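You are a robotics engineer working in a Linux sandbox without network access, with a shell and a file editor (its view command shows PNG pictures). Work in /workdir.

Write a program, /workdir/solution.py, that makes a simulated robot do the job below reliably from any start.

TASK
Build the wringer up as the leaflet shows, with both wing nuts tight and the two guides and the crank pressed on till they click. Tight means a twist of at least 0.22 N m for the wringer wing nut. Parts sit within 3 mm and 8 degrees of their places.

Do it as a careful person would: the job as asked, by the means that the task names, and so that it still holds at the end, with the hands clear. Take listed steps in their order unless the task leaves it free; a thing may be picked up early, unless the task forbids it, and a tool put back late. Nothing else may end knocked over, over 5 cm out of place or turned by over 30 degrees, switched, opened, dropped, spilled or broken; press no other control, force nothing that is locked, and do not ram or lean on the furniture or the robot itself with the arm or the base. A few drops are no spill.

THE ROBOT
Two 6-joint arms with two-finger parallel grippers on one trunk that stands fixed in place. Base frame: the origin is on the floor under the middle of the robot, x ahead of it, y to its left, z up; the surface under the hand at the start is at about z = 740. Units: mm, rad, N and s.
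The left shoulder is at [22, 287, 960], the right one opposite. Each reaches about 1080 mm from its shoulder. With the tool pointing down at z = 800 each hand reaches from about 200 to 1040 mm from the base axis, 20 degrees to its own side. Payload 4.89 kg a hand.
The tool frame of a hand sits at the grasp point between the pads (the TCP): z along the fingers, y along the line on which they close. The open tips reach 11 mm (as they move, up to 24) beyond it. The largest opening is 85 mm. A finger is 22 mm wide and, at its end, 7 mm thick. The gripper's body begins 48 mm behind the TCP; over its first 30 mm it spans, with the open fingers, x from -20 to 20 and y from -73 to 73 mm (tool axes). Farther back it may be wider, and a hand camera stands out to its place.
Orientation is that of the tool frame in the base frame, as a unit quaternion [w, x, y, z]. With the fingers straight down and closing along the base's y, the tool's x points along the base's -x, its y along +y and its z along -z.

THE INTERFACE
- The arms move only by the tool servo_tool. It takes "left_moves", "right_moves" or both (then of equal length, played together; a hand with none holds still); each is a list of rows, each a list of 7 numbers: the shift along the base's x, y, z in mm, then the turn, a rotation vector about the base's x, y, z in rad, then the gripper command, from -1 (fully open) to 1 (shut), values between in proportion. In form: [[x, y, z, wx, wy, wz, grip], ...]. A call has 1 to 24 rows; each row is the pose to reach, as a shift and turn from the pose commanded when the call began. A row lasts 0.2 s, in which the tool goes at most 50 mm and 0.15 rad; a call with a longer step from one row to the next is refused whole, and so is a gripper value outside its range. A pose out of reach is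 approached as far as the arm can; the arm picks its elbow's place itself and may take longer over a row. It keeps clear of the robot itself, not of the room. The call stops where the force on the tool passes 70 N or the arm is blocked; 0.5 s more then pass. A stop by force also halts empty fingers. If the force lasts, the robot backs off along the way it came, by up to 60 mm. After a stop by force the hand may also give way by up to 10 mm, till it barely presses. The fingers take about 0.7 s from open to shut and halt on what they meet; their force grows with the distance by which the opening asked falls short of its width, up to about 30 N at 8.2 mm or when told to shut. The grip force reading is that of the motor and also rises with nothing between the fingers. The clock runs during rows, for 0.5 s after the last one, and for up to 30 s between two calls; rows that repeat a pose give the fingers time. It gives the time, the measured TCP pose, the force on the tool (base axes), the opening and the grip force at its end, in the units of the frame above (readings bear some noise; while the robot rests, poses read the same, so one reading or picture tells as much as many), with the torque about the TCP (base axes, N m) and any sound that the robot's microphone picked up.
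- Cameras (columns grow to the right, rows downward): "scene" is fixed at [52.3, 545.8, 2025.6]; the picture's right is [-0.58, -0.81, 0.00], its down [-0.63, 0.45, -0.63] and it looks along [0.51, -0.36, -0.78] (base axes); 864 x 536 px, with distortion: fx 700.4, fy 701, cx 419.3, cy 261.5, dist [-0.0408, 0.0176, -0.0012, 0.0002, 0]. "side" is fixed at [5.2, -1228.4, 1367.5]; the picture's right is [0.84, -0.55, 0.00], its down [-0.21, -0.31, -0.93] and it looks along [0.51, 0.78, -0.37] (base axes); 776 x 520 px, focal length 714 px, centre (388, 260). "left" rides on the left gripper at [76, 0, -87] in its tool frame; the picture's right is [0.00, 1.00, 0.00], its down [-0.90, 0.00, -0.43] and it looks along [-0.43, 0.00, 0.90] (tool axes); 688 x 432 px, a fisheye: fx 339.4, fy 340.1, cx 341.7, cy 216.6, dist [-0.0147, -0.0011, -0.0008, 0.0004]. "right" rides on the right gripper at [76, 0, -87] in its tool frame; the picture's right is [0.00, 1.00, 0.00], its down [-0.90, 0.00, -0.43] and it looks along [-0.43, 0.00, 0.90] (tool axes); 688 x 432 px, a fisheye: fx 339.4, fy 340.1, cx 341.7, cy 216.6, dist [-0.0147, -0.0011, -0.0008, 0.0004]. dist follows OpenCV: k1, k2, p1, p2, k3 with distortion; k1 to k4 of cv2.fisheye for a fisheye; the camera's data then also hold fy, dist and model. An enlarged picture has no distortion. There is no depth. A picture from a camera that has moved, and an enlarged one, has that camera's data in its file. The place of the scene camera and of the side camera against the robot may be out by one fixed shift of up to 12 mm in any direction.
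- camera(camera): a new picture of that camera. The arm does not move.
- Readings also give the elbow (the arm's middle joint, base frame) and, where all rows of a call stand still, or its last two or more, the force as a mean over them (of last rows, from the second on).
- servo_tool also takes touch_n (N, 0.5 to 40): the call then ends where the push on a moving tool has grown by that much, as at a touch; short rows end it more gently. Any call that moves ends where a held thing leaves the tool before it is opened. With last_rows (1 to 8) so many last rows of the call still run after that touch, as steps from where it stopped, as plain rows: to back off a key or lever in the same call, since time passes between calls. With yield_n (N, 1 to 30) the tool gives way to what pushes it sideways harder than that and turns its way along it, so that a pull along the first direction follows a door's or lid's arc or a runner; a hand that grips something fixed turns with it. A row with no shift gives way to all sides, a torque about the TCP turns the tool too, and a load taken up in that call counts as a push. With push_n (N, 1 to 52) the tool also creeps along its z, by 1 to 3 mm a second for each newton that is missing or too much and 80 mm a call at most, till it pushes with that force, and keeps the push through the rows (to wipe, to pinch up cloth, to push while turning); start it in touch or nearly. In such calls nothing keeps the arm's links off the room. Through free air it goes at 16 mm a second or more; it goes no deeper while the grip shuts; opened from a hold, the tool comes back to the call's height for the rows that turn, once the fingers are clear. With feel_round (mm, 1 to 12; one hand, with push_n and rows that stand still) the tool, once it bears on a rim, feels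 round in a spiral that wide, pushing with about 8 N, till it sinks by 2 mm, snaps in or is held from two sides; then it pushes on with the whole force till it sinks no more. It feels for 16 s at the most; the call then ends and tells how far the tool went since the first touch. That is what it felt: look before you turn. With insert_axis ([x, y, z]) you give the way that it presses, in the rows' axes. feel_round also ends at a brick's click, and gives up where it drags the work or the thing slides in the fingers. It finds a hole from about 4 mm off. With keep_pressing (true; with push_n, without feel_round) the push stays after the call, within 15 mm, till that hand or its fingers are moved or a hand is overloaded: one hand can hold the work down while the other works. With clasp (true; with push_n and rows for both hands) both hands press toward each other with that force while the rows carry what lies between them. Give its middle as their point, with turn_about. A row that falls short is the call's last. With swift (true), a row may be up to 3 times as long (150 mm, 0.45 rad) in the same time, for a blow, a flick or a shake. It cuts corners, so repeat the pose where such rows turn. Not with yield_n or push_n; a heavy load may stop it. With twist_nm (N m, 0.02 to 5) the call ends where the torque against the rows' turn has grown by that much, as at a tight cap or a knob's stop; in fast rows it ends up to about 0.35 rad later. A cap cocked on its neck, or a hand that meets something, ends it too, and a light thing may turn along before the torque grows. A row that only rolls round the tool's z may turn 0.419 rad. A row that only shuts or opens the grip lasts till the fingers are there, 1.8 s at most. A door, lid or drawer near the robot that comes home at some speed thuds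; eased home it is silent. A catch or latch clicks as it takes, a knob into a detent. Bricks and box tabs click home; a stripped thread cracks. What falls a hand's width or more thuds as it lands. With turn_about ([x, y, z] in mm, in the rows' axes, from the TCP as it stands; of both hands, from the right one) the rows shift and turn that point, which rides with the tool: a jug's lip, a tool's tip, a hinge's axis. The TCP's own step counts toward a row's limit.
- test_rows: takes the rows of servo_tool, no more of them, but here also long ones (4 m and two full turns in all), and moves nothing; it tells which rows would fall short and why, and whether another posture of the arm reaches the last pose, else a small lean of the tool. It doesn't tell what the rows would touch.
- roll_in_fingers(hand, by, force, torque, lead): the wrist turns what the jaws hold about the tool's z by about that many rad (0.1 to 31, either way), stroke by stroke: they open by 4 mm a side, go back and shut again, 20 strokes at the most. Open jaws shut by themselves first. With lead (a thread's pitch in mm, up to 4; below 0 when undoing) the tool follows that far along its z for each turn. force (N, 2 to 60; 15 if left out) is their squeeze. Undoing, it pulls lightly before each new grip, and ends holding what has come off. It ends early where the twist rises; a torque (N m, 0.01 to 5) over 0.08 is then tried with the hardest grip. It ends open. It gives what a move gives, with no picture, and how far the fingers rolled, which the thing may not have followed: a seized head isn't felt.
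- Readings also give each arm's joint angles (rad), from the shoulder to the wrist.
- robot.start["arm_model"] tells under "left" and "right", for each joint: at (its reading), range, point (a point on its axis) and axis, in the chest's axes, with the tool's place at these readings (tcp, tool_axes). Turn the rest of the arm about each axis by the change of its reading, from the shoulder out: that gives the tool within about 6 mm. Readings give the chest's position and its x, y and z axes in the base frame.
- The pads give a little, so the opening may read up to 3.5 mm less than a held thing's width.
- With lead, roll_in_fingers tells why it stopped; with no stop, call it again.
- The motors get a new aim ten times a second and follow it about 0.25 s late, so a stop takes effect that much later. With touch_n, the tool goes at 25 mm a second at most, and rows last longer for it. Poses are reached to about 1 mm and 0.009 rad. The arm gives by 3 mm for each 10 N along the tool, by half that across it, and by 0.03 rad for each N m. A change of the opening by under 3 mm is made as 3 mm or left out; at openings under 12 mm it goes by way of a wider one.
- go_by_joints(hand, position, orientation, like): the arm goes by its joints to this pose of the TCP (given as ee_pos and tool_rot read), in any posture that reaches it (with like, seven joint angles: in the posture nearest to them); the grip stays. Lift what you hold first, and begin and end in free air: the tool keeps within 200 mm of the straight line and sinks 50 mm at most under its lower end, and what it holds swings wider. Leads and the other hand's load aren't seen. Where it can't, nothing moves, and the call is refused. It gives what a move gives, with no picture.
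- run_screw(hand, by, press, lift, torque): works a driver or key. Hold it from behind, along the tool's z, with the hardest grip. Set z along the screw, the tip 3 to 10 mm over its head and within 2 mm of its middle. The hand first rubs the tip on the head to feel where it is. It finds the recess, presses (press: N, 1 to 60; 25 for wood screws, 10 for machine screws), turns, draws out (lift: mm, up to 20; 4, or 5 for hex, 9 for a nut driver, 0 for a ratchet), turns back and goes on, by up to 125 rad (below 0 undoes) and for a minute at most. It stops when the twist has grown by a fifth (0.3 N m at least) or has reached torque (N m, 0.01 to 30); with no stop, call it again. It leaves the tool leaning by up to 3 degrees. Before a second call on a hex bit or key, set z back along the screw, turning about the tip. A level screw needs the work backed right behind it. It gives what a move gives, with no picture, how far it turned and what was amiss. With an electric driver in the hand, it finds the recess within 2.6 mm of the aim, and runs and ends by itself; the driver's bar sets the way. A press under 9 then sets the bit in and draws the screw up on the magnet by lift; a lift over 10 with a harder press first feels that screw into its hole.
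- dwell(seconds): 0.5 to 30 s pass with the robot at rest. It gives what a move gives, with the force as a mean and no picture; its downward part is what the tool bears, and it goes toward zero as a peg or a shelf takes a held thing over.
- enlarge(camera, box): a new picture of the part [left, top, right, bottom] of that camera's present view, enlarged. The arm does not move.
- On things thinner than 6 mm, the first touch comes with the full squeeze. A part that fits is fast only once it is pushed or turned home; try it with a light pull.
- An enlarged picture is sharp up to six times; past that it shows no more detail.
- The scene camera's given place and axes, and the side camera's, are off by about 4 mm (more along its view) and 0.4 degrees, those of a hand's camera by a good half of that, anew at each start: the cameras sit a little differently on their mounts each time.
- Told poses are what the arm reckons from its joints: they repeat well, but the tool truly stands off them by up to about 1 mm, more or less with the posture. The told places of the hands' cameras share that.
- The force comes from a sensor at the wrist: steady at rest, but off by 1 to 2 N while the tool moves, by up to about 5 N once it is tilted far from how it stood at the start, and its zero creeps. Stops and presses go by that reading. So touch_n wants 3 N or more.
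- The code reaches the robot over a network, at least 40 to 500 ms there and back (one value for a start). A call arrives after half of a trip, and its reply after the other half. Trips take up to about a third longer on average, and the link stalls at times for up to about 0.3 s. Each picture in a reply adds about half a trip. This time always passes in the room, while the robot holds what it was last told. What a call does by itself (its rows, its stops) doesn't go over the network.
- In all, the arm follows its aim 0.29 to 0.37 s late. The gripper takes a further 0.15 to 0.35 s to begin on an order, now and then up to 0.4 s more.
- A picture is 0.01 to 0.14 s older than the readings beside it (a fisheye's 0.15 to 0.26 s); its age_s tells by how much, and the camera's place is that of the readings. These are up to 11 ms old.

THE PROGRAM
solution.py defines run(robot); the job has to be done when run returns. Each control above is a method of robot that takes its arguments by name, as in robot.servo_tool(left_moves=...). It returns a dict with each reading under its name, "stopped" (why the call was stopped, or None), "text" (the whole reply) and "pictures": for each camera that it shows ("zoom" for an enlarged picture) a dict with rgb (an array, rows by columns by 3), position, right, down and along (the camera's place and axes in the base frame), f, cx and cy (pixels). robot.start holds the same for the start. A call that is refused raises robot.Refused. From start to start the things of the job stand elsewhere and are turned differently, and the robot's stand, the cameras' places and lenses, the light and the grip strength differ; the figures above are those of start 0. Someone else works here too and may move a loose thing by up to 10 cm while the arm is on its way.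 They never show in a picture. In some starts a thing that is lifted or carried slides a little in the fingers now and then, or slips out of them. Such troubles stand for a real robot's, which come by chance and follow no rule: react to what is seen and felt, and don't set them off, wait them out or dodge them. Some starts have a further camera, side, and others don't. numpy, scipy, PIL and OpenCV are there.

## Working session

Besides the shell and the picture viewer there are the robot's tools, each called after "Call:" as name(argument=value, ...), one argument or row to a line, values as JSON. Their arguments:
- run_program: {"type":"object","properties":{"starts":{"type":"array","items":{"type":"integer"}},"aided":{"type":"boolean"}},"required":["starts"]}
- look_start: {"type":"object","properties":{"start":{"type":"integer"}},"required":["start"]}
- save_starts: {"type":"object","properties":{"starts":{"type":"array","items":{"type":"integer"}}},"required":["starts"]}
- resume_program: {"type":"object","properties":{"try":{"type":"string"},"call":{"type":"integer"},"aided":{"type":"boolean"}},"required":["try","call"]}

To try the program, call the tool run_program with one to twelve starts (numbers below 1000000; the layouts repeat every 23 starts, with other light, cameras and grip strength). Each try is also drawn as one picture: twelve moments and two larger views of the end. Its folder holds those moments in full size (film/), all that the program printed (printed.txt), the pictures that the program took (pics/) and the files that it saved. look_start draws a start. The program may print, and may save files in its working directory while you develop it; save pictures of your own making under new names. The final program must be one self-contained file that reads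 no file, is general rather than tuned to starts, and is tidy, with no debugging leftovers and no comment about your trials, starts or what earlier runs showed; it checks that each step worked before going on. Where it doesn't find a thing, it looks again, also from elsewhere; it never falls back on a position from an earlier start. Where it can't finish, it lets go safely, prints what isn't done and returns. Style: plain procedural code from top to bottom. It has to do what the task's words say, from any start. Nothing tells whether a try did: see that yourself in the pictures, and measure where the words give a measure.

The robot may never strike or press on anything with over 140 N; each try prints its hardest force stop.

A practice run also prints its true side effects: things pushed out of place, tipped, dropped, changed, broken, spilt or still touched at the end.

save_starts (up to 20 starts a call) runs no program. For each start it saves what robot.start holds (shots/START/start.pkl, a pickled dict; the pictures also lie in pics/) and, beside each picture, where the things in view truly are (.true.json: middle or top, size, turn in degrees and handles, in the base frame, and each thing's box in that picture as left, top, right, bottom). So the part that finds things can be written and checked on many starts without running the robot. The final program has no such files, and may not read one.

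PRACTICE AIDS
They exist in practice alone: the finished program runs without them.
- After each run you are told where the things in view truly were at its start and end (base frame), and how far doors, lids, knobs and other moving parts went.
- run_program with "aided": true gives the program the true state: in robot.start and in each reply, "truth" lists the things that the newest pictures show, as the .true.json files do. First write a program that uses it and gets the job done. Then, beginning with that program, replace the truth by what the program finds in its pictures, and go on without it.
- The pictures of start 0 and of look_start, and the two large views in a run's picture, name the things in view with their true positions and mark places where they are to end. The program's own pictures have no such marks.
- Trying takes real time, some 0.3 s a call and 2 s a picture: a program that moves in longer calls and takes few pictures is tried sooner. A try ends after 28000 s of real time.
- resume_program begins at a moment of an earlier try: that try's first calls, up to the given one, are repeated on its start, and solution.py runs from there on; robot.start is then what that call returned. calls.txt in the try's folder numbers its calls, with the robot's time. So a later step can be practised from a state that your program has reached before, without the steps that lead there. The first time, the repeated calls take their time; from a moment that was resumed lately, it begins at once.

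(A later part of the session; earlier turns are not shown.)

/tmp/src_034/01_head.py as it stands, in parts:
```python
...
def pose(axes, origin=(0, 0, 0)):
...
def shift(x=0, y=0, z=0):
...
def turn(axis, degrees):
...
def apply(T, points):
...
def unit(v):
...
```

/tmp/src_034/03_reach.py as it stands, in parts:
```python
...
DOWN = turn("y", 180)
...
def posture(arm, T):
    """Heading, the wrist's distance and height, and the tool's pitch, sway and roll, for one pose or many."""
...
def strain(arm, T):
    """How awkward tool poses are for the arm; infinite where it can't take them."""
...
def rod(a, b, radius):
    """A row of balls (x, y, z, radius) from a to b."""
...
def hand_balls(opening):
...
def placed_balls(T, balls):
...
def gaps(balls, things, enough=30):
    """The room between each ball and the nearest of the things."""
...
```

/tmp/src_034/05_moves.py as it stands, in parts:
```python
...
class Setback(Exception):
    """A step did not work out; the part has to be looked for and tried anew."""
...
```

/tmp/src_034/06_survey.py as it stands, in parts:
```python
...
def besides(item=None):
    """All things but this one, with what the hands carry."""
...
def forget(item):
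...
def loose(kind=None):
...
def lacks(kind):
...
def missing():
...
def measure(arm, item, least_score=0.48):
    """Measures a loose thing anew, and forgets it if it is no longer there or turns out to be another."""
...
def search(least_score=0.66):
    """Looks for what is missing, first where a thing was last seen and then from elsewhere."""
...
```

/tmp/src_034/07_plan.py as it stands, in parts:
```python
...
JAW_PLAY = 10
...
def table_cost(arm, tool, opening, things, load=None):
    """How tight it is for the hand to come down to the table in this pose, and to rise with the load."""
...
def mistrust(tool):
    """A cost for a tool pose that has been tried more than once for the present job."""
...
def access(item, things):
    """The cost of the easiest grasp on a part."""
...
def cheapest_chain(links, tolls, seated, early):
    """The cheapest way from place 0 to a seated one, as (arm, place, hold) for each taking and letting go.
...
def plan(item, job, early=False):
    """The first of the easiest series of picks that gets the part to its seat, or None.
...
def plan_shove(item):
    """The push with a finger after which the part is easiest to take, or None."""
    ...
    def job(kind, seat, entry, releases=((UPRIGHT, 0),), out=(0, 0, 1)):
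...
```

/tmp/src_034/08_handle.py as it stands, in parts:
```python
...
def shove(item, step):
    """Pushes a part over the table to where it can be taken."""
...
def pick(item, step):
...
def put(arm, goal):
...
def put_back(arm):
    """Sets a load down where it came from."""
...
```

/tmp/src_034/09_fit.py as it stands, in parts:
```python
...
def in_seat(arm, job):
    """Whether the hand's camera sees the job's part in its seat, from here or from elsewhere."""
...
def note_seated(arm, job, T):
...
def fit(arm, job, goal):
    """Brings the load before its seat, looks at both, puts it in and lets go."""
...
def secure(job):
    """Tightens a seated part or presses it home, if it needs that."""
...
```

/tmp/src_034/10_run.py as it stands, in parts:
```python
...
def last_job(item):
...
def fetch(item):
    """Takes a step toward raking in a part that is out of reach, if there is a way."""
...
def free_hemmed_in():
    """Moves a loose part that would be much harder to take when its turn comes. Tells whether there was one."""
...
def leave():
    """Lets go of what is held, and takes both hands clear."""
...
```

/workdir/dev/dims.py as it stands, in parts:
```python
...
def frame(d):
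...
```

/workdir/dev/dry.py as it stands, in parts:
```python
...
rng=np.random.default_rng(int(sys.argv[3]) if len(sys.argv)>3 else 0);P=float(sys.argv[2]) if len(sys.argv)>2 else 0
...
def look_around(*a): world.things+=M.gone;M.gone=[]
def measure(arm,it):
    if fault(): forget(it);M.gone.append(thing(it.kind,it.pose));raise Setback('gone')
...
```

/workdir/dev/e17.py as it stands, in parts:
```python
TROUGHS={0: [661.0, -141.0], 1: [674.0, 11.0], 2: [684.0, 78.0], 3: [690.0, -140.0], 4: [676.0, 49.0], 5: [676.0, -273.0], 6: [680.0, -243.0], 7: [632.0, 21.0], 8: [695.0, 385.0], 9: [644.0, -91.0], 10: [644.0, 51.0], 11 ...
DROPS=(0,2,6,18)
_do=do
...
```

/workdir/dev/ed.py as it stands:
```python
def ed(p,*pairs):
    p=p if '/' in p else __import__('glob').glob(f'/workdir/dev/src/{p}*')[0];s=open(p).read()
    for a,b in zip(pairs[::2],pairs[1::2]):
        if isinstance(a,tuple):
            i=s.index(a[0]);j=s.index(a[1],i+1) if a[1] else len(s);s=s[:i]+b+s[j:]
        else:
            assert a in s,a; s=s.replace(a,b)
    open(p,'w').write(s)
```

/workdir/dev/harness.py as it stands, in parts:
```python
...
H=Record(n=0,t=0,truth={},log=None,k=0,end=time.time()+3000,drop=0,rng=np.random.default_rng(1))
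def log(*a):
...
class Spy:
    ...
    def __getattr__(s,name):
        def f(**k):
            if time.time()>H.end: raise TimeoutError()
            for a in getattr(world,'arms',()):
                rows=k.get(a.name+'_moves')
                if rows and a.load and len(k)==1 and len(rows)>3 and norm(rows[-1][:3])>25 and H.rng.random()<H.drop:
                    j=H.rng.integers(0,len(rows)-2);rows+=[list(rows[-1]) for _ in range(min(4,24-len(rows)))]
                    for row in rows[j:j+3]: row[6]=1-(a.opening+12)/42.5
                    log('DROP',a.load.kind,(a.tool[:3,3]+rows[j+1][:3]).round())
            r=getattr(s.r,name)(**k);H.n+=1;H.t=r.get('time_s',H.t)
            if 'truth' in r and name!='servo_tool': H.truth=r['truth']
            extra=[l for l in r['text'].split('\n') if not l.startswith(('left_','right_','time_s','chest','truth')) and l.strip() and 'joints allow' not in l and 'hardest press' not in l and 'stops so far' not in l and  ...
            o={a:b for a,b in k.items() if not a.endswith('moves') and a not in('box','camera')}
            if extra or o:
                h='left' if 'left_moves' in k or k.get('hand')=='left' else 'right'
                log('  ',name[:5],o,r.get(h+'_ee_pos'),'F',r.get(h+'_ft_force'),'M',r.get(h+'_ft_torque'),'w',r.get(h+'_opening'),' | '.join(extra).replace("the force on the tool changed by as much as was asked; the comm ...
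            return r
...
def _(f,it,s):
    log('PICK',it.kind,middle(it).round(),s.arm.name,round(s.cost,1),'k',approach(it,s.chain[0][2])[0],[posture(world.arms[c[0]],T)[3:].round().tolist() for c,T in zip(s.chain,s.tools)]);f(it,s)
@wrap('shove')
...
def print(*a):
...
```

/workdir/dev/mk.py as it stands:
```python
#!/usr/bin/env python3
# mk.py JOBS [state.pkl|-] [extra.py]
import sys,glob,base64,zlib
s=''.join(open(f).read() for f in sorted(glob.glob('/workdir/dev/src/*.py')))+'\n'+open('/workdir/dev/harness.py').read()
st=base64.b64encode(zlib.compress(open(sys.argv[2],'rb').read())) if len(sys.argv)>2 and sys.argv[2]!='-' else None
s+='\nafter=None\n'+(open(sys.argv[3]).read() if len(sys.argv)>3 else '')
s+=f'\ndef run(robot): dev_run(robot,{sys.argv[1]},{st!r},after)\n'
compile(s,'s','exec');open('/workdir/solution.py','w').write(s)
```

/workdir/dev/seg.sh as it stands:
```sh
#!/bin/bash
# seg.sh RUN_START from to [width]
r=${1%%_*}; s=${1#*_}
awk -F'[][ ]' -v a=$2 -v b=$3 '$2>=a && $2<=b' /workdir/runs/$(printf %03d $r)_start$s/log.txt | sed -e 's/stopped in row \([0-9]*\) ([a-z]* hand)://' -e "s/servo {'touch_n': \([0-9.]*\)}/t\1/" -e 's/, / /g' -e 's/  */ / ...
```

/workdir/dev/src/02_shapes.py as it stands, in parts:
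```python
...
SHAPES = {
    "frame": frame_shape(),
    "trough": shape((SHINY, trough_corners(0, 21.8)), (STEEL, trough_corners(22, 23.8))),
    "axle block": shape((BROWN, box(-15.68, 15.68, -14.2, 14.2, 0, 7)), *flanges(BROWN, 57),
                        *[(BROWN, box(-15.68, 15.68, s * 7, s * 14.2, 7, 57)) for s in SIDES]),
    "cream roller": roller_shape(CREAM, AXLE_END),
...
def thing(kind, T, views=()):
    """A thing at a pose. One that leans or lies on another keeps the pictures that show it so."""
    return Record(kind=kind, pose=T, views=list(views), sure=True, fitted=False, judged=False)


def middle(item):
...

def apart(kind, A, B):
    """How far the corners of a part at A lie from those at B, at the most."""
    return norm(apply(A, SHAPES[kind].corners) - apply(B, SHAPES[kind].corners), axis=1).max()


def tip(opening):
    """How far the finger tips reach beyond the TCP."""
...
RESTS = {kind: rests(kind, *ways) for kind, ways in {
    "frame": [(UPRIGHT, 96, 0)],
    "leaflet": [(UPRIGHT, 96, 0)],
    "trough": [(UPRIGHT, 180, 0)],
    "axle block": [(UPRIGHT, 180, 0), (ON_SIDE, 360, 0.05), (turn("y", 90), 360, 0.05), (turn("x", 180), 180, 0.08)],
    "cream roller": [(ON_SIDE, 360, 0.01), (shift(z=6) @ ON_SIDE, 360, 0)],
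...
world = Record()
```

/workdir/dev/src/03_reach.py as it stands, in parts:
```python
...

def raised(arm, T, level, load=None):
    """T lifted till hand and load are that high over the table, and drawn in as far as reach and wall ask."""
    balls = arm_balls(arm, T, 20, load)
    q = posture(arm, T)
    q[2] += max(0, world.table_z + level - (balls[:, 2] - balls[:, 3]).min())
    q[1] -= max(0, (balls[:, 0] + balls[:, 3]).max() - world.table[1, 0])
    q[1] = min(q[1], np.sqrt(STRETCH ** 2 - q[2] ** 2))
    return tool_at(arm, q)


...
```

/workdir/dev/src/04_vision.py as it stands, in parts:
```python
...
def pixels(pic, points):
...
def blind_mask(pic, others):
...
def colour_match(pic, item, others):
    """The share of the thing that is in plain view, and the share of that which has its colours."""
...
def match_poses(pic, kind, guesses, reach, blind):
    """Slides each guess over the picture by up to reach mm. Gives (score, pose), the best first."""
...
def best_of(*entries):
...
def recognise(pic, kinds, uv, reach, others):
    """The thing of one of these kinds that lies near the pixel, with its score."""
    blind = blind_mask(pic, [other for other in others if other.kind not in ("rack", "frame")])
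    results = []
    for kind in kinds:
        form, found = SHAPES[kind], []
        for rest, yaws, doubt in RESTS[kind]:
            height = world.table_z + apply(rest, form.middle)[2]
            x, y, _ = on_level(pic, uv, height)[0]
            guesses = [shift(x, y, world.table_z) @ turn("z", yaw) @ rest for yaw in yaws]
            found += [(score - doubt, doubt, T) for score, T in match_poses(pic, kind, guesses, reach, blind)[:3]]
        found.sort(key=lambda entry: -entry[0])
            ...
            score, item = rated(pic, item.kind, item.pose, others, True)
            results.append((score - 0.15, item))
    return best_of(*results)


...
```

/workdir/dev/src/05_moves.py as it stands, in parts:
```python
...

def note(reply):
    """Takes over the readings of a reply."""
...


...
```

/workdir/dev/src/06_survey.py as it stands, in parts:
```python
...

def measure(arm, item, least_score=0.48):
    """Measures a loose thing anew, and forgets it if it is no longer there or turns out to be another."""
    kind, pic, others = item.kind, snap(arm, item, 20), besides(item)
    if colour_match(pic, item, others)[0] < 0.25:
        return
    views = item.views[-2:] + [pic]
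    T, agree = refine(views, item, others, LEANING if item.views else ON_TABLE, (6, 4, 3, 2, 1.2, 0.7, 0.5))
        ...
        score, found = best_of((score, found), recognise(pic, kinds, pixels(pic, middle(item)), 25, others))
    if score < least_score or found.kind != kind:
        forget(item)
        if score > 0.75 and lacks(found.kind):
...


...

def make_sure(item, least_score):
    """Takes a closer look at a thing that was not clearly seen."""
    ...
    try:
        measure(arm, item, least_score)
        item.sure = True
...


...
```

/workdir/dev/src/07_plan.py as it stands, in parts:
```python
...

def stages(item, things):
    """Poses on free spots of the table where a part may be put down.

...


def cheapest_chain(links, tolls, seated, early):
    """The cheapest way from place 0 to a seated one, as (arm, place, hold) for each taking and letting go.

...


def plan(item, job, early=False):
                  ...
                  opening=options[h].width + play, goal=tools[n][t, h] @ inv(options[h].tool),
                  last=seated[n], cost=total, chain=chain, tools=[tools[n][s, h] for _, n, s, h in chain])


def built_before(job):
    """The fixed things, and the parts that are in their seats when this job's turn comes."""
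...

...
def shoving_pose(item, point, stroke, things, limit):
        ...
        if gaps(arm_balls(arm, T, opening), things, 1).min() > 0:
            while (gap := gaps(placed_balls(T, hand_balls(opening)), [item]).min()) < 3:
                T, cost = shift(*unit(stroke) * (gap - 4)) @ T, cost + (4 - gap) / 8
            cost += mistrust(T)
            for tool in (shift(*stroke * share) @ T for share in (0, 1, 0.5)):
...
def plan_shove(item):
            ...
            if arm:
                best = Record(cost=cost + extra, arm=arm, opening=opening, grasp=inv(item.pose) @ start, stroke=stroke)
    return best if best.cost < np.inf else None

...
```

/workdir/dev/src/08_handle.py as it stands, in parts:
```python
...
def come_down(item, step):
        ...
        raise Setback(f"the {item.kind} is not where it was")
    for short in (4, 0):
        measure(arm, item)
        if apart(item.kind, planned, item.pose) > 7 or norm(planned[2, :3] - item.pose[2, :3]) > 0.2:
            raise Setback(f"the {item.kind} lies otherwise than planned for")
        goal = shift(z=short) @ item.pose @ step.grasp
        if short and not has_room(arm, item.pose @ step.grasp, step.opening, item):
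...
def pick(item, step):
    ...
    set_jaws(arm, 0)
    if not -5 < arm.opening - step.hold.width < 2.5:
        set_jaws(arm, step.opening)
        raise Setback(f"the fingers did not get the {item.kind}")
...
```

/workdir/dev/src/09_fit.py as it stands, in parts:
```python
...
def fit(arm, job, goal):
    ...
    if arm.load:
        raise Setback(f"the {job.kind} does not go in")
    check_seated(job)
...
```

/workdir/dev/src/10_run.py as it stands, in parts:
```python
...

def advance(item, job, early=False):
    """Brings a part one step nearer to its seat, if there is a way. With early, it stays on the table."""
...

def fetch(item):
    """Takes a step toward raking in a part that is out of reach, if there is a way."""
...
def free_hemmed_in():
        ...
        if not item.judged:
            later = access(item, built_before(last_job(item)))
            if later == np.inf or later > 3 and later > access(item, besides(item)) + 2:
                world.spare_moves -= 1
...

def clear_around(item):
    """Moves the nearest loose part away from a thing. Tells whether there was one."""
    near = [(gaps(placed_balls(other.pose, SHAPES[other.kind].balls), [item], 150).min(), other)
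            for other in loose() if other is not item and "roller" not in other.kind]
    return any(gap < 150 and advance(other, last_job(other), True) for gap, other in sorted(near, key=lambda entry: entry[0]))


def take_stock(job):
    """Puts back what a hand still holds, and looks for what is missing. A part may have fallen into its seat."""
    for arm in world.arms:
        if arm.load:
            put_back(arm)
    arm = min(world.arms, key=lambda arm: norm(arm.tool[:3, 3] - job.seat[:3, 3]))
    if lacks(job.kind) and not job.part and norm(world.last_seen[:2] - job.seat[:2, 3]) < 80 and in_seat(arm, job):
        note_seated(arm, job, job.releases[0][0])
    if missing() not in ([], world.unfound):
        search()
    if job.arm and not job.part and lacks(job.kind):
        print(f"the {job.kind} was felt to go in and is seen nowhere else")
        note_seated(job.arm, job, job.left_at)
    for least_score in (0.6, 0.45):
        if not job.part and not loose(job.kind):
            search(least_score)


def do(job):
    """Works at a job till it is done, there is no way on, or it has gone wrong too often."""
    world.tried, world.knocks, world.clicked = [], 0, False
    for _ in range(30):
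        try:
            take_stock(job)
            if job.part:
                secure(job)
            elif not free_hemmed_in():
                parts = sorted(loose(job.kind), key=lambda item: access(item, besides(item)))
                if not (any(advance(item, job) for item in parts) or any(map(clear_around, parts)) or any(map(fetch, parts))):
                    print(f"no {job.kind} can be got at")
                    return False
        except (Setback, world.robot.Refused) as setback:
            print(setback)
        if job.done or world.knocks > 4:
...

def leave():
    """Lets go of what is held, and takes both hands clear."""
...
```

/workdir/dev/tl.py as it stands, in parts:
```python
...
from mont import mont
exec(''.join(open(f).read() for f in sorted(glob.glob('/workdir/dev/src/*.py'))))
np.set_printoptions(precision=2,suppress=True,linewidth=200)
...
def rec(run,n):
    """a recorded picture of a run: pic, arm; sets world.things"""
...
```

```bash
cd /workdir/dev; cat > /tmp/edit4.py <<'EOF'
import sys; sys.path.insert(0,'/workdir/dev')
from ed import ed
ed('02','fitted=False, judged=False)','fitted=False, judged=False, needs_room=False)',
'''def apart(kind, A, B):''','''def small(item):
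    return SHAPES[item.kind].radius < 45


def apart(kind, A, B):''')
ed('03','''def raised(arm, T, level, load=None):''','''def gap(item, things, enough=30):
    """The room between a thing and the nearest of these things."""
    pairs = [(item, things)] + [(other, [item]) for other in things]
    return min(gaps(placed_balls(one.pose, SHAPES[one.kind].balls), rest, enough).min() for one, rest in pairs)


def raised(arm, T, level, load=None):''')
ed('04','''            results.append((score - 0.15, item))
''','''            results.append((score - (0.15 if gap(item, others) < 5 else 0.3), item))
''')
ed('05','''def note(reply):''','''class DeadEnd(Setback):
    """A setback after all ways have been tried."""


def note(reply):''')
ed('06','''    """Measures a loose thing anew, and forgets it if it is no longer there or turns out to be another."""
''','''    """Measures a loose thing anew, and forgets it if it is no longer there or turns out to be another.

    Of a small part that lies against something, it is enough to find the colours.
    """
''','''    if score < least_score or found.kind != kind:
''','''    if score < 0.6 and small(item) and gap(item, others) < 6:
        match, T = match_poses(pic, kind, [item.pose], 20, blind_mask(pic, []))[0]
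        score, found = best_of((score, found), (match + 0.15, thing(kind, T, [pic])))
    if score < least_score or found.kind != kind:
''')
ed('07',('def stages(item, things):','def cheapest_chain('),'''def free_spots(item, things):
    """Free spots of the table for a part, each with a cost for being out of the way, near the edge or beyond the frame."""
    (x0, y0), (x1, y1) = world.table
    grid = np.array([(x, y, world.table_z + 5, 0) for x in np.arange(x0 + 70, (x0 + x1) / 2 + 40, 20)
                     for y in np.arange(y0 + 90, y1 - 90, 20)])
    grid = grid[gaps(grid, [other for other in things if other.needs_room], 300) > 110 + SHAPES[item.kind].radius]
    merit = gaps(grid, things, 110) - 0.2 * abs(grid[:, 0] - x0 - 190) - 0.04 * abs(grid[:, 1] - world.frame.pose[1, 3])
    found = []
    for _ in range(12):
        spot = grid[merit.argmax()]
        merit[norm(grid - spot, axis=1) < 110] = -np.inf
        detour = norm(spot[:2] - middle(item)[:2]) + abs(spot[1] - world.frame.pose[1, 3])
        edge = min(spot[0] - x0, spot[1] - y0, y1 - spot[1], 190)
        beyond = gaps(rod(middle(item), spot[:3], 10), [world.frame]).min() < 0
        found.append((spot[:2], detour / 400 + (190 - edge) / 50 + 1.5 * beyond))
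    return found


def stages(item, things):
    """Poses in which a part may be put down, each with the cost of its spot and for being cramped."""
    form, found = SHAPES[item.kind], []
    for (spot, cost), (rest, yaws, doubt) in product(free_spots(item, things), RESTS[item.kind][:1 if "roller" in item.kind else None]):
        for yaw in yaws[::4 if form.radius > 80 else 2] if doubt < 0.06 else ():
            T = shift(*spot, world.table_z + 2.5) @ turn("z", yaw) @ rest
            balls = placed_balls(T, form.balls)
            if balls[:, 0].min() > world.table[0, 0] + 15 and (room := gaps(balls, things, 70).min()) > 10:
                found.append((T, cost + 2 + 3 * (1 - room / 70) ** 2 + 100 * doubt))
    return found


''',
'''                  last=seated[n], cost=total,''','''                  last=seated[n], rough=False, cost=total,''',
'''def built_before(job):''','''# Tool poses with the finger tips about the origin, from all sides and at several heights, and their costs.
ROUGH_GRASPS = [(shift(z=height) @ turn("z", heading) @ turn("y", tilt) @ turn("x", sway) @ DOWN @ shift(z=4 - tip(20)),
                 height / 6 + (tilt / 45) ** 2 + (sway / 20) ** 2)
                for heading, tilt, sway, height in product(range(0, 360, 20), range(-51, 52, 17), (-25, 0, 25), (-2, 2, 7, 14))]


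def plan_rescue(item):
    """How a small part, however it lies, is taken round its middle and put where it can settle, or None."""
    things, corners, best = besides(item), apply(item.pose, SHAPES[item.kind].corners), Record(cost=np.inf)
    moves = [shift(*spot - middle(item)[:2], world.table_z + 2.5 - corners[:, 2].min())
             for spot, _ in sorted(free_spots(item, things)[:6], key=lambda entry: entry[1])]
    tools = shift(*middle(item)) @ [T for T, _ in ROUGH_GRASPS]
    widths = np.ptp(corners @ tools[:, :3, 1].T, axis=0)
    costs = np.array([strain(arm, tools) + widths / 8 + [cost for _, cost in ROUGH_GRASPS] for arm in world.arms])
    for a, g in zip(*np.unravel_index(costs.argsort(axis=None), costs.shape)):
        if costs[a, g] >= best.cost - 0.5:
            break
        arm, tool, opening = world.arms[a], tools[g], min(85, widths[g] + 14)
        cost = costs[a, g] + mistrust(tool) + table_cost(arm, tool, opening, things)
        if cost < best.cost and table_cost(arm, tool, widths[g] / 2, things) < np.inf:
            hold = Record(tool=inv(item.pose) @ tool, width=widths[g])
            for move in moves:
                if strain(arm, move @ tool) + table_cost(arm, move @ tool, widths[g] + JAW_PLAY, things) < np.inf:
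                    best = Record(arm=arm, hold=hold, grasp=hold.tool, opening=opening, goal=move @ item.pose,
                                  last=False, rough=True, cost=cost)
                    break
    return best if best.cost < np.inf else None


def built_before(job):''',
'''            while (gap := gaps(placed_balls(T, hand_balls(opening)), [item]).min()) < 3:
                T, cost = shift(*unit(stroke) * (gap - 4)) @ T, cost + (4 - gap) / 8
''','''            while (room := gaps(placed_balls(T, hand_balls(opening)), [item]).min()) < 3:
                T, cost = shift(*unit(stroke) * (room - 4)) @ T, cost + (4 - room) / 8
''',
'grasp=inv(item.pose) @ start, stroke=stroke)','grasp=inv(item.pose) @ start,\n                              stroke=stroke, rough=False)')
ed('08','''        measure(arm, item)
        if apart(item.kind, planned, item.pose) > 7''','''        measure(arm, item)
        if step.rough and item.views:
            item.pose = shift(*middle(item) - middle(thing(item.kind, planned))) @ planned
        if apart(item.kind, planned, item.pose) > 7''',
'''    if not -5 < arm.opening - step.hold.width < 2.5:
''','''    if not (arm.opening > 2.5 if step.rough else -5 < arm.opening - step.hold.width < 2.5):
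''')
ed('09','raise Setback(f"the {job.kind} does not go in")','raise DeadEnd(f"the {job.kind} does not go in")')
ed('10',('def advance(','def fetch('),'''def rescue(item):
    """Takes a small part as it comes and puts it on a free spot, if there is a way."""
    step = small(item) and plan_rescue(item)
    if step:
        pick(item, step)
        put(step.arm, step.goal)
    return bool(step)


def advance(item, job, early=False):
    """Brings a part one step nearer to its seat, if there is a way. With early, it stays on the table."""
    if item.views and rescue(item):
        return True
    cost = access(item, besides(item))
    step = plan(item, job, early) if cost < np.inf else None
    push = plan_shove(item) if cost > 9 or not step else None
    if push and (not step or push.cost + 4 < cost):
        shove(item, push)
    elif step:
        pick(item, step)
        if step.last:
            fit(step.arm, job, step.goal)
        else:
            put(step.arm, step.goal)
    return bool(push or step) or not item.views and rescue(item)


''',
'''            later = access(item, built_before(last_job(item)))
''','''            later = np.inf if item.views and small(item) else access(item, built_before(last_job(item)))
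''',
('def clear_around(','def leave('),'''def clear_around(item):
    """Moves the nearest loose part well away from a thing. Tells whether there was one."""
    item.needs_room = True
    near = [(gap(other, [item], 100), other) for other in loose() if other is not item and "roller" not in other.kind]
    return any(room < 100 and advance(other, last_job(other), True) for room, other in sorted(near, key=lambda entry: entry[0]))


def take_stock(job):
    """Puts back what a hand still holds, and looks for what is missing. A part may have fallen into its seat."""
    for arm in world.arms:
        if arm.load:
            put_back(arm)
    arm = min(world.arms, key=lambda arm: norm(arm.tool[:3, 3] - job.seat[:3, 3]))
    lost_over_seat = norm(world.last_seen[:2] - job.seat[:2, 3]) < 80
    if missing() not in ([], world.unfound):
        search()
    if job.part:
        return
    if not lacks(job.kind):
        job.arm = None
    elif job.arm:
        print(f"the {job.kind} was felt to go in and is seen nowhere else")
        note_seated(job.arm, job, job.left_at)
    elif lost_over_seat and in_seat(arm, job):
        note_seated(arm, job, job.releases[0][0])
    for least_score in (0.6, 0.45):
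        if not job.part and not loose(job.kind):
            search(least_score)


def work_at(job):
    """Takes the next step of a job."""
    take_stock(job)
    if job.part:
        secure(job)
    elif not free_hemmed_in():
        parts = sorted(loose(job.kind), key=lambda item: access(item, besides(item)))
        if not (any(advance(item, job) for item in parts) or any(map(clear_around, parts)) or any(map(fetch, parts))):
            for item in parts:
                forget(item)
            raise DeadEnd(f"no {job.kind} can be got at")


def do(job):
    """Works at a job till it is done or has gone wrong too often."""
    world.tried, world.knocks, world.clicked, dead_ends = [], 0, False, 0
    for _ in range(30):
        try:
            work_at(job)
        except (Setback, world.robot.Refused) as setback:
            print(setback)
            dead_ends += isinstance(setback, DeadEnd)
        if job.done or dead_ends > 2 or world.knocks > 4:
            break
    return job.done


''')
ed('/workdir/dev/harness.py','''    log('PICK',it.kind,middle(it).round(),s.arm.name,round(s.cost,1),'k',''','''    if s.rough: log('PICK ROUGH',it.kind,middle(it).round(),s.arm.name,round(s.cost,1),round(s.opening),posture(s.arm,it.pose@s.grasp)[3:].round());return f(it,s)
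    log('PICK',it.kind,middle(it).round(),s.arm.name,round(s.cost,1),'k',''')
EOF
python3 /tmp/edit4.py
cat > t23.py <<'EOF'
from tl import *
import time
def test(run,n,kind,near):
    pic,arm=rec(run,n);world.tried=[];world.knocks=0
    for t in world.things: t.needs_room=False
    it=min(loose(kind),key=lambda t:norm(middle(t)[:2]-near[:2]));globals_=measure.__globals__;globals_['snap']=lambda *a:pic
    try: measure(arm,it,.66)
    except Setback as e: print(e);return
    t0=time.time();s=plan_rescue(it);print(kind,(middle(it)-near).round(1),len(it.views),s and (s.arm.name,round(s.cost,1),s.opening,posture(s.arm,it.pose@s.grasp)[3:].round(),(it.pose@s.grasp)[:3,1],middle(thing(kind,s.goal)).round()),round(time.time()-t0,1))
test((34,96),416,'pressure block',np.array([844,-103,766]))
test((34,96),457,'pressure block',np.array([844,-103,766]))
test((34,117),265,'axle block',np.array([787,-52,780]))
EOF
python3 t23.py
```

```text
the pressure block is not where it was
pressure block [ 1.1 -0.2 -0.1] 1 ('right', np.float64(6.5), np.float64(61.22337305831229), array([ 9., 33., 75.]), array([-0.98,  0.17, -0.  ]), array([ 765., -510.,  768.])) 0.0
the axle block is not where it was
```

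```bash
cd /workdir/dev; cat > t24.py <<'EOF'
from tl import *
import re
for f in sorted(glob.glob('/workdir/runs/03[034]*/log.txt')):
    L=open(f).read().split('\n');seen=0
    for a,b in zip(L,L[1:]):
        m=re.match(r'\[(\d+) \d+\] PRINT the (.*) is not where',b)
        if not m or ' measure ' not in a or SHAPES[m[2]].radius>45 or seen>4: continue
        run=(int(f.split('/')[3][:3]),int(f.split('start')[1].split('/')[0]));pic,arm=rec(run,int(m[1]));seen+=1
        it=min(loose(m[2]),key=lambda t:norm(pixels(pic,middle(t))-pic.size/2));o=besides(it)
        s,T=match_poses(pic,it.kind,[it.pose],20,blind_mask(pic,[]))[0]
        print(run,m[1],m[2],'gap',round(gap(it,o),1),'match',round(s,2),'col',np.round(colour_match(pic,thing(it.kind,T),o),2),'moved',round(apart(it.kind,T,it.pose)),a.split('true')[1])
EOF
python3 t24.py
```

```text
(30, 103) 269 guide gap 6.6 match -0.69 col [0.96 0.  ] moved 23  [-241.6  492.6   -0.3]
(30, 107) 275 spring gap 30.0 match -0.09 col [0.03 0.  ] moved 45  [-71.7  60.   -0.5]
(33, 101) 127 axle block gap 30.0 match -0.42 col [0.72 0.07] moved 37  [-52.3 -22.7  -0.5]
(33, 109) 209 pressure block gap 30.0 match -0.28 col [0.51 0.  ] moved 43  [-41.6  90.5   0.6]
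(33, 111) 379 spring gap 30.0 match -0.7 col [1. 0.] moved 24  [ -58.5 -506.3 -176.5]
(34, 115) 868 spring gap 17.7 match 0.44 col [1.   0.81] moved 1  [-1.2  0.3  0.4]
(34, 115) 873 spring gap 16.2 match 0.41 col [1.   0.82] moved 1  [-2.3 -0.   0.4]
(34, 115) 887 spring gap 16.0 match 0.42 col [1.   0.79] moved 1  [-2.5 -1.2  0.4]
(34, 115) 901 spring gap 18.9 match 0.45 col [1.   0.83] moved 2  [ 0.3 -0.3  0.4]
(34, 115) 914 spring gap 17.5 match 0.45 col [1.   0.83] moved 1  [-0.7 -0.6  0.4]
(34, 121) 114 spring gap 24.3 match -0.1 col [0.06 0.  ] moved 28  [ 38.  -86.1  -0.5]
(34, 96) 416 pressure block gap -0.7 match 0.59 col [1.   0.73] moved 0  [ 1.3 -0.4 -0.7]
(34, 96) 457 pressure block gap -0.1 match 0.59 col [1.   0.77] moved 2  [-0.5 -0.9 -0.1]
(34, 96) 474 pressure block gap -0.1 match 0.35 col [0.91 0.64] moved 10  [ 10.4 -15.2 -10.3]
```

```bash
cd /workdir/dev; python3 - <<'EOF'
from ed import ed
ed('06','def measure(arm, item, least_score=0.48):','def measure(arm, item):','if score < least_score or found.kind != kind:','if score < 0.45 or found.kind != kind:',
'def make_sure(item, least_score):','def make_sure(item):','measure(arm, item, least_score)','measure(arm, item)','make_sure(item, least_score)','make_sure(item)')
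ed('./t23.py','measure(arm,it,.66)','measure(arm,it)')
EOF
python3 t23.py; ./seg.sh 34_117 190 265 150 | grep -v missing | head -30
```

```text
pressure block [ 0.7 -0.3  0.6] 2 ('right', np.float64(6.4), np.float64(61.22239965083895), array([ 9., 33., 75.]), array([-0.98,  0.17,  0.  ]), array([ 765., -510.,  768.])) 0.0
pressure block [ 1.1 -0.2 -0.1] 1 ('right', np.float64(6.5), np.float64(61.22337305831229), array([ 9., 33., 75.]), array([-0.98,  0.17, -0.  ]), array([ 765., -510.,  768.])) 0.0
axle block [-0.9 -2.3  0.5] 1 ('left', np.float64(8.8), np.float64(83.38992651939486), array([  9., -15., -59.]), array([ 0.98,  0.17, -0.  ]), array([665.,  10., 771.])) 0.1
190 servo {} [849.8 -119.3 1022.8] F [0.5 0.0 0.1] w 0.0 heard: thud
190 PRINT the axle block slipped out of the fingers
199 seat axle block False 9 0.04 [0.91 0.11] true [52.9 -67. 69.5]
203 recognise ['axle block'] 0.42 ('axle block' ([786. -53. 768.]) ([-11.1 -0.5 -11.5]) ([-0. 0. 1.])) 
204 recognise ['axle block'] 0.42 ('axle block' ([787. -52. 768.]) ([-9.7 -0.4 -11.5]) ([-0. 0. 1.])) 
212 recognise ['axle block'] 0.55 ('axle block' ([797. -54. 779.]) ([0.4 -1.7 -1.3]) ([-0.87 -0. -0.5])) LEAN
213 recognise ['axle block'] 0.62 ('axle block' ([797. -54. 779.]) ([0.2 -1.5 -0.8]) ([-0.86 -0. -0.51])) LEAN
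218 recognise ['axle block'] 0.37 ('axle block' ([797. -56. 782.]) ([-0.2 -4.4 1.5]) ([0.11 -0.04 -0.99])) LEAN
225 recognise ['axle block'] 0.49 ('axle block' ([796. -51. 783.]) ([-0.9 1.3 2.7]) ([-0.95 0.07 0.29])) LEAN
228 recognise ['axle block'] 0.41 ('axle block' ([801. -46. 788.]) ([4. 6. 7.6]) ([-0.98 0.2 0.04])) LEAN
231 recognise ['axle block'] 0.42 ('axle block' ([791. -54. 792.]) ([-5.6 -2.2 11.8]) ([-0.96 0.26 -0.13])) LEAN
232 recognise ['axle block'] 0.47 ('axle block' ([790. -54. 791.]) ([-7.3 -2.2 11.1]) ([-0.96 0.25 -0.12])) LEAN
235 recognise ['axle block'] 0.59 ('axle block' ([797. -52. 779.]) ([0.3 0.2 -0.9]) ([-0.86 -0.01 -0.51])) LEAN
236 recognise ['axle block'] 0.61 ('axle block' ([797. -52. 779.]) ([0.2 0.1 -0.7]) ([-0.86 -0.01 -0.51])) LEAN
239 recognise ['axle block'] 0.55 ('axle block' ([798. -53. 779.]) ([1.1 -0.7 -0.5]) ([-0.85 0.01 0.52])) LEAN
240 recognise ['axle block'] 0.57 ('axle block' ([798. -53. 780.]) ([1.1 -0.7 -0.5]) ([-0.85 0.01 0.52])) LEAN
246 recognise ['axle block'] 0.6 ('axle block' ([790. -52. 784.]) ([-6.6 -0.5 4.1]) ([-0.4 0.04 -0.92])) LEAN
247 recognise ['axle block'] 0.6 ('axle block' ([790. -52. 784.]) ([-6.5 -0.2 4.1]) ([-0.34 0.03 -0.94])) LEAN
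250 recognise ['axle block'] 0.43 ('axle block' ([791. -46. 784.]) ([-6. 5.6 3.7]) ([-0.07 0.2 -0.98])) LEAN
253 recognise ['axle block'] 0.71 ('axle block' ([793. -52. 781.]) ([-4. 0.4 1.1]) ([-0.99 -0.02 -0.12])) LEAN
255 recognise ['axle block'] 0.7 ('axle block' ([797. -51. 779.]) ([0.4 0.8 -1.1]) ([-0.87 -0. -0.5])) LEAN
255 measure axle block 0.82 [0.99 0.89] [0.86 0.07 8.61 0.65 -23.12 -0.46] true [0.4 0.8 -1.1]
255 PICK axle block [797. -51. 779.] left 22.5 k 0 [[26.0 15.0 -62.0] [0.0 0.0 14.0] [-52.0 53.0 -32.0] [21.0 -7.0 -18.0] [0.0 0.0 29.0] [0.0 -0.0 -12
263 recognise ['axle block'] 0.57 ('axle block' ([797. -53. 779.]) ([-0.4 -1.3 -1.5]) ([-0.9 0.01 0.44])) LEAN
263 measure axle block 0.58 [1. 0.84] [-1.02 -0.82 2.09 -0.15 -0.99 -0.08] true [-0.3 -0.1 0.5]
264 t5 [792.1 -52.6 792.7] F [-0.4 0.8 0.9] w 67.1 
265 recognise ['axle block'] 0.59 ('axle block' ([795. -65. 779.]) ([8.1 -13. -1.4]) ([-0.07 0.99 -0.1])) LEAN
265 measure axle block 0.54 [0.91 0.94] [-29.96 13.56 -13.74 -69.44 -52.17 49.62] true [8.1 -13. -1.4]
265 PRINT the axle block lies otherwise than planned for
265 PICK pressure block [750. -115. 761.] right 6.1 k 0 [[7.0 -0.0 -1.0] [5.0 -5.0 -45.0] [7.0 8.0 49.0] [10.0 -2.0 -12.0]]
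```

```bash
cd /workdir/dev; grep -c "step.rough else (4, 0)" src/08*; python3 - <<'EOF'
from ed import ed
ed('08','for short in (4, 0):','for short in (1,) if step.rough else (4, 0):')
ed('/workdir/dev/harness.py','''and H.rng.random()<H.drop:
                    j=H.rng.integers(0,len(rows)-2);''','''and (J:=[j for j in range(len(rows)-2) if all(790<a.tool[2,3]+r[2]<H.top for r in rows[j:j+3])]) and a.load is not H.tested and (setattr(H,'tested',a.load) or H.rng.random()<H.drop):
                    j=H.rng.choice(J);''','drop=0,','drop=0,top=885,tested=None,')
ed('./e17.py','DROPS=(0,2,6,18)','DROPS=range(20)','.25*','.4*')
EOF
timeout 250 python3 dry.py 4 0.2 1 2>&1 | sed 's/     from.*//' | tail -4; ./mk.py 'range(16)' - e17.py
```

```text
0
  File "<string>", line 1991, in do
  File "<string>", line 1975, in work_at
  File "<string>", line 1956, in take_stock
AttributeError: 'types.SimpleNamespace' object has no attribute 'last_seen'
```

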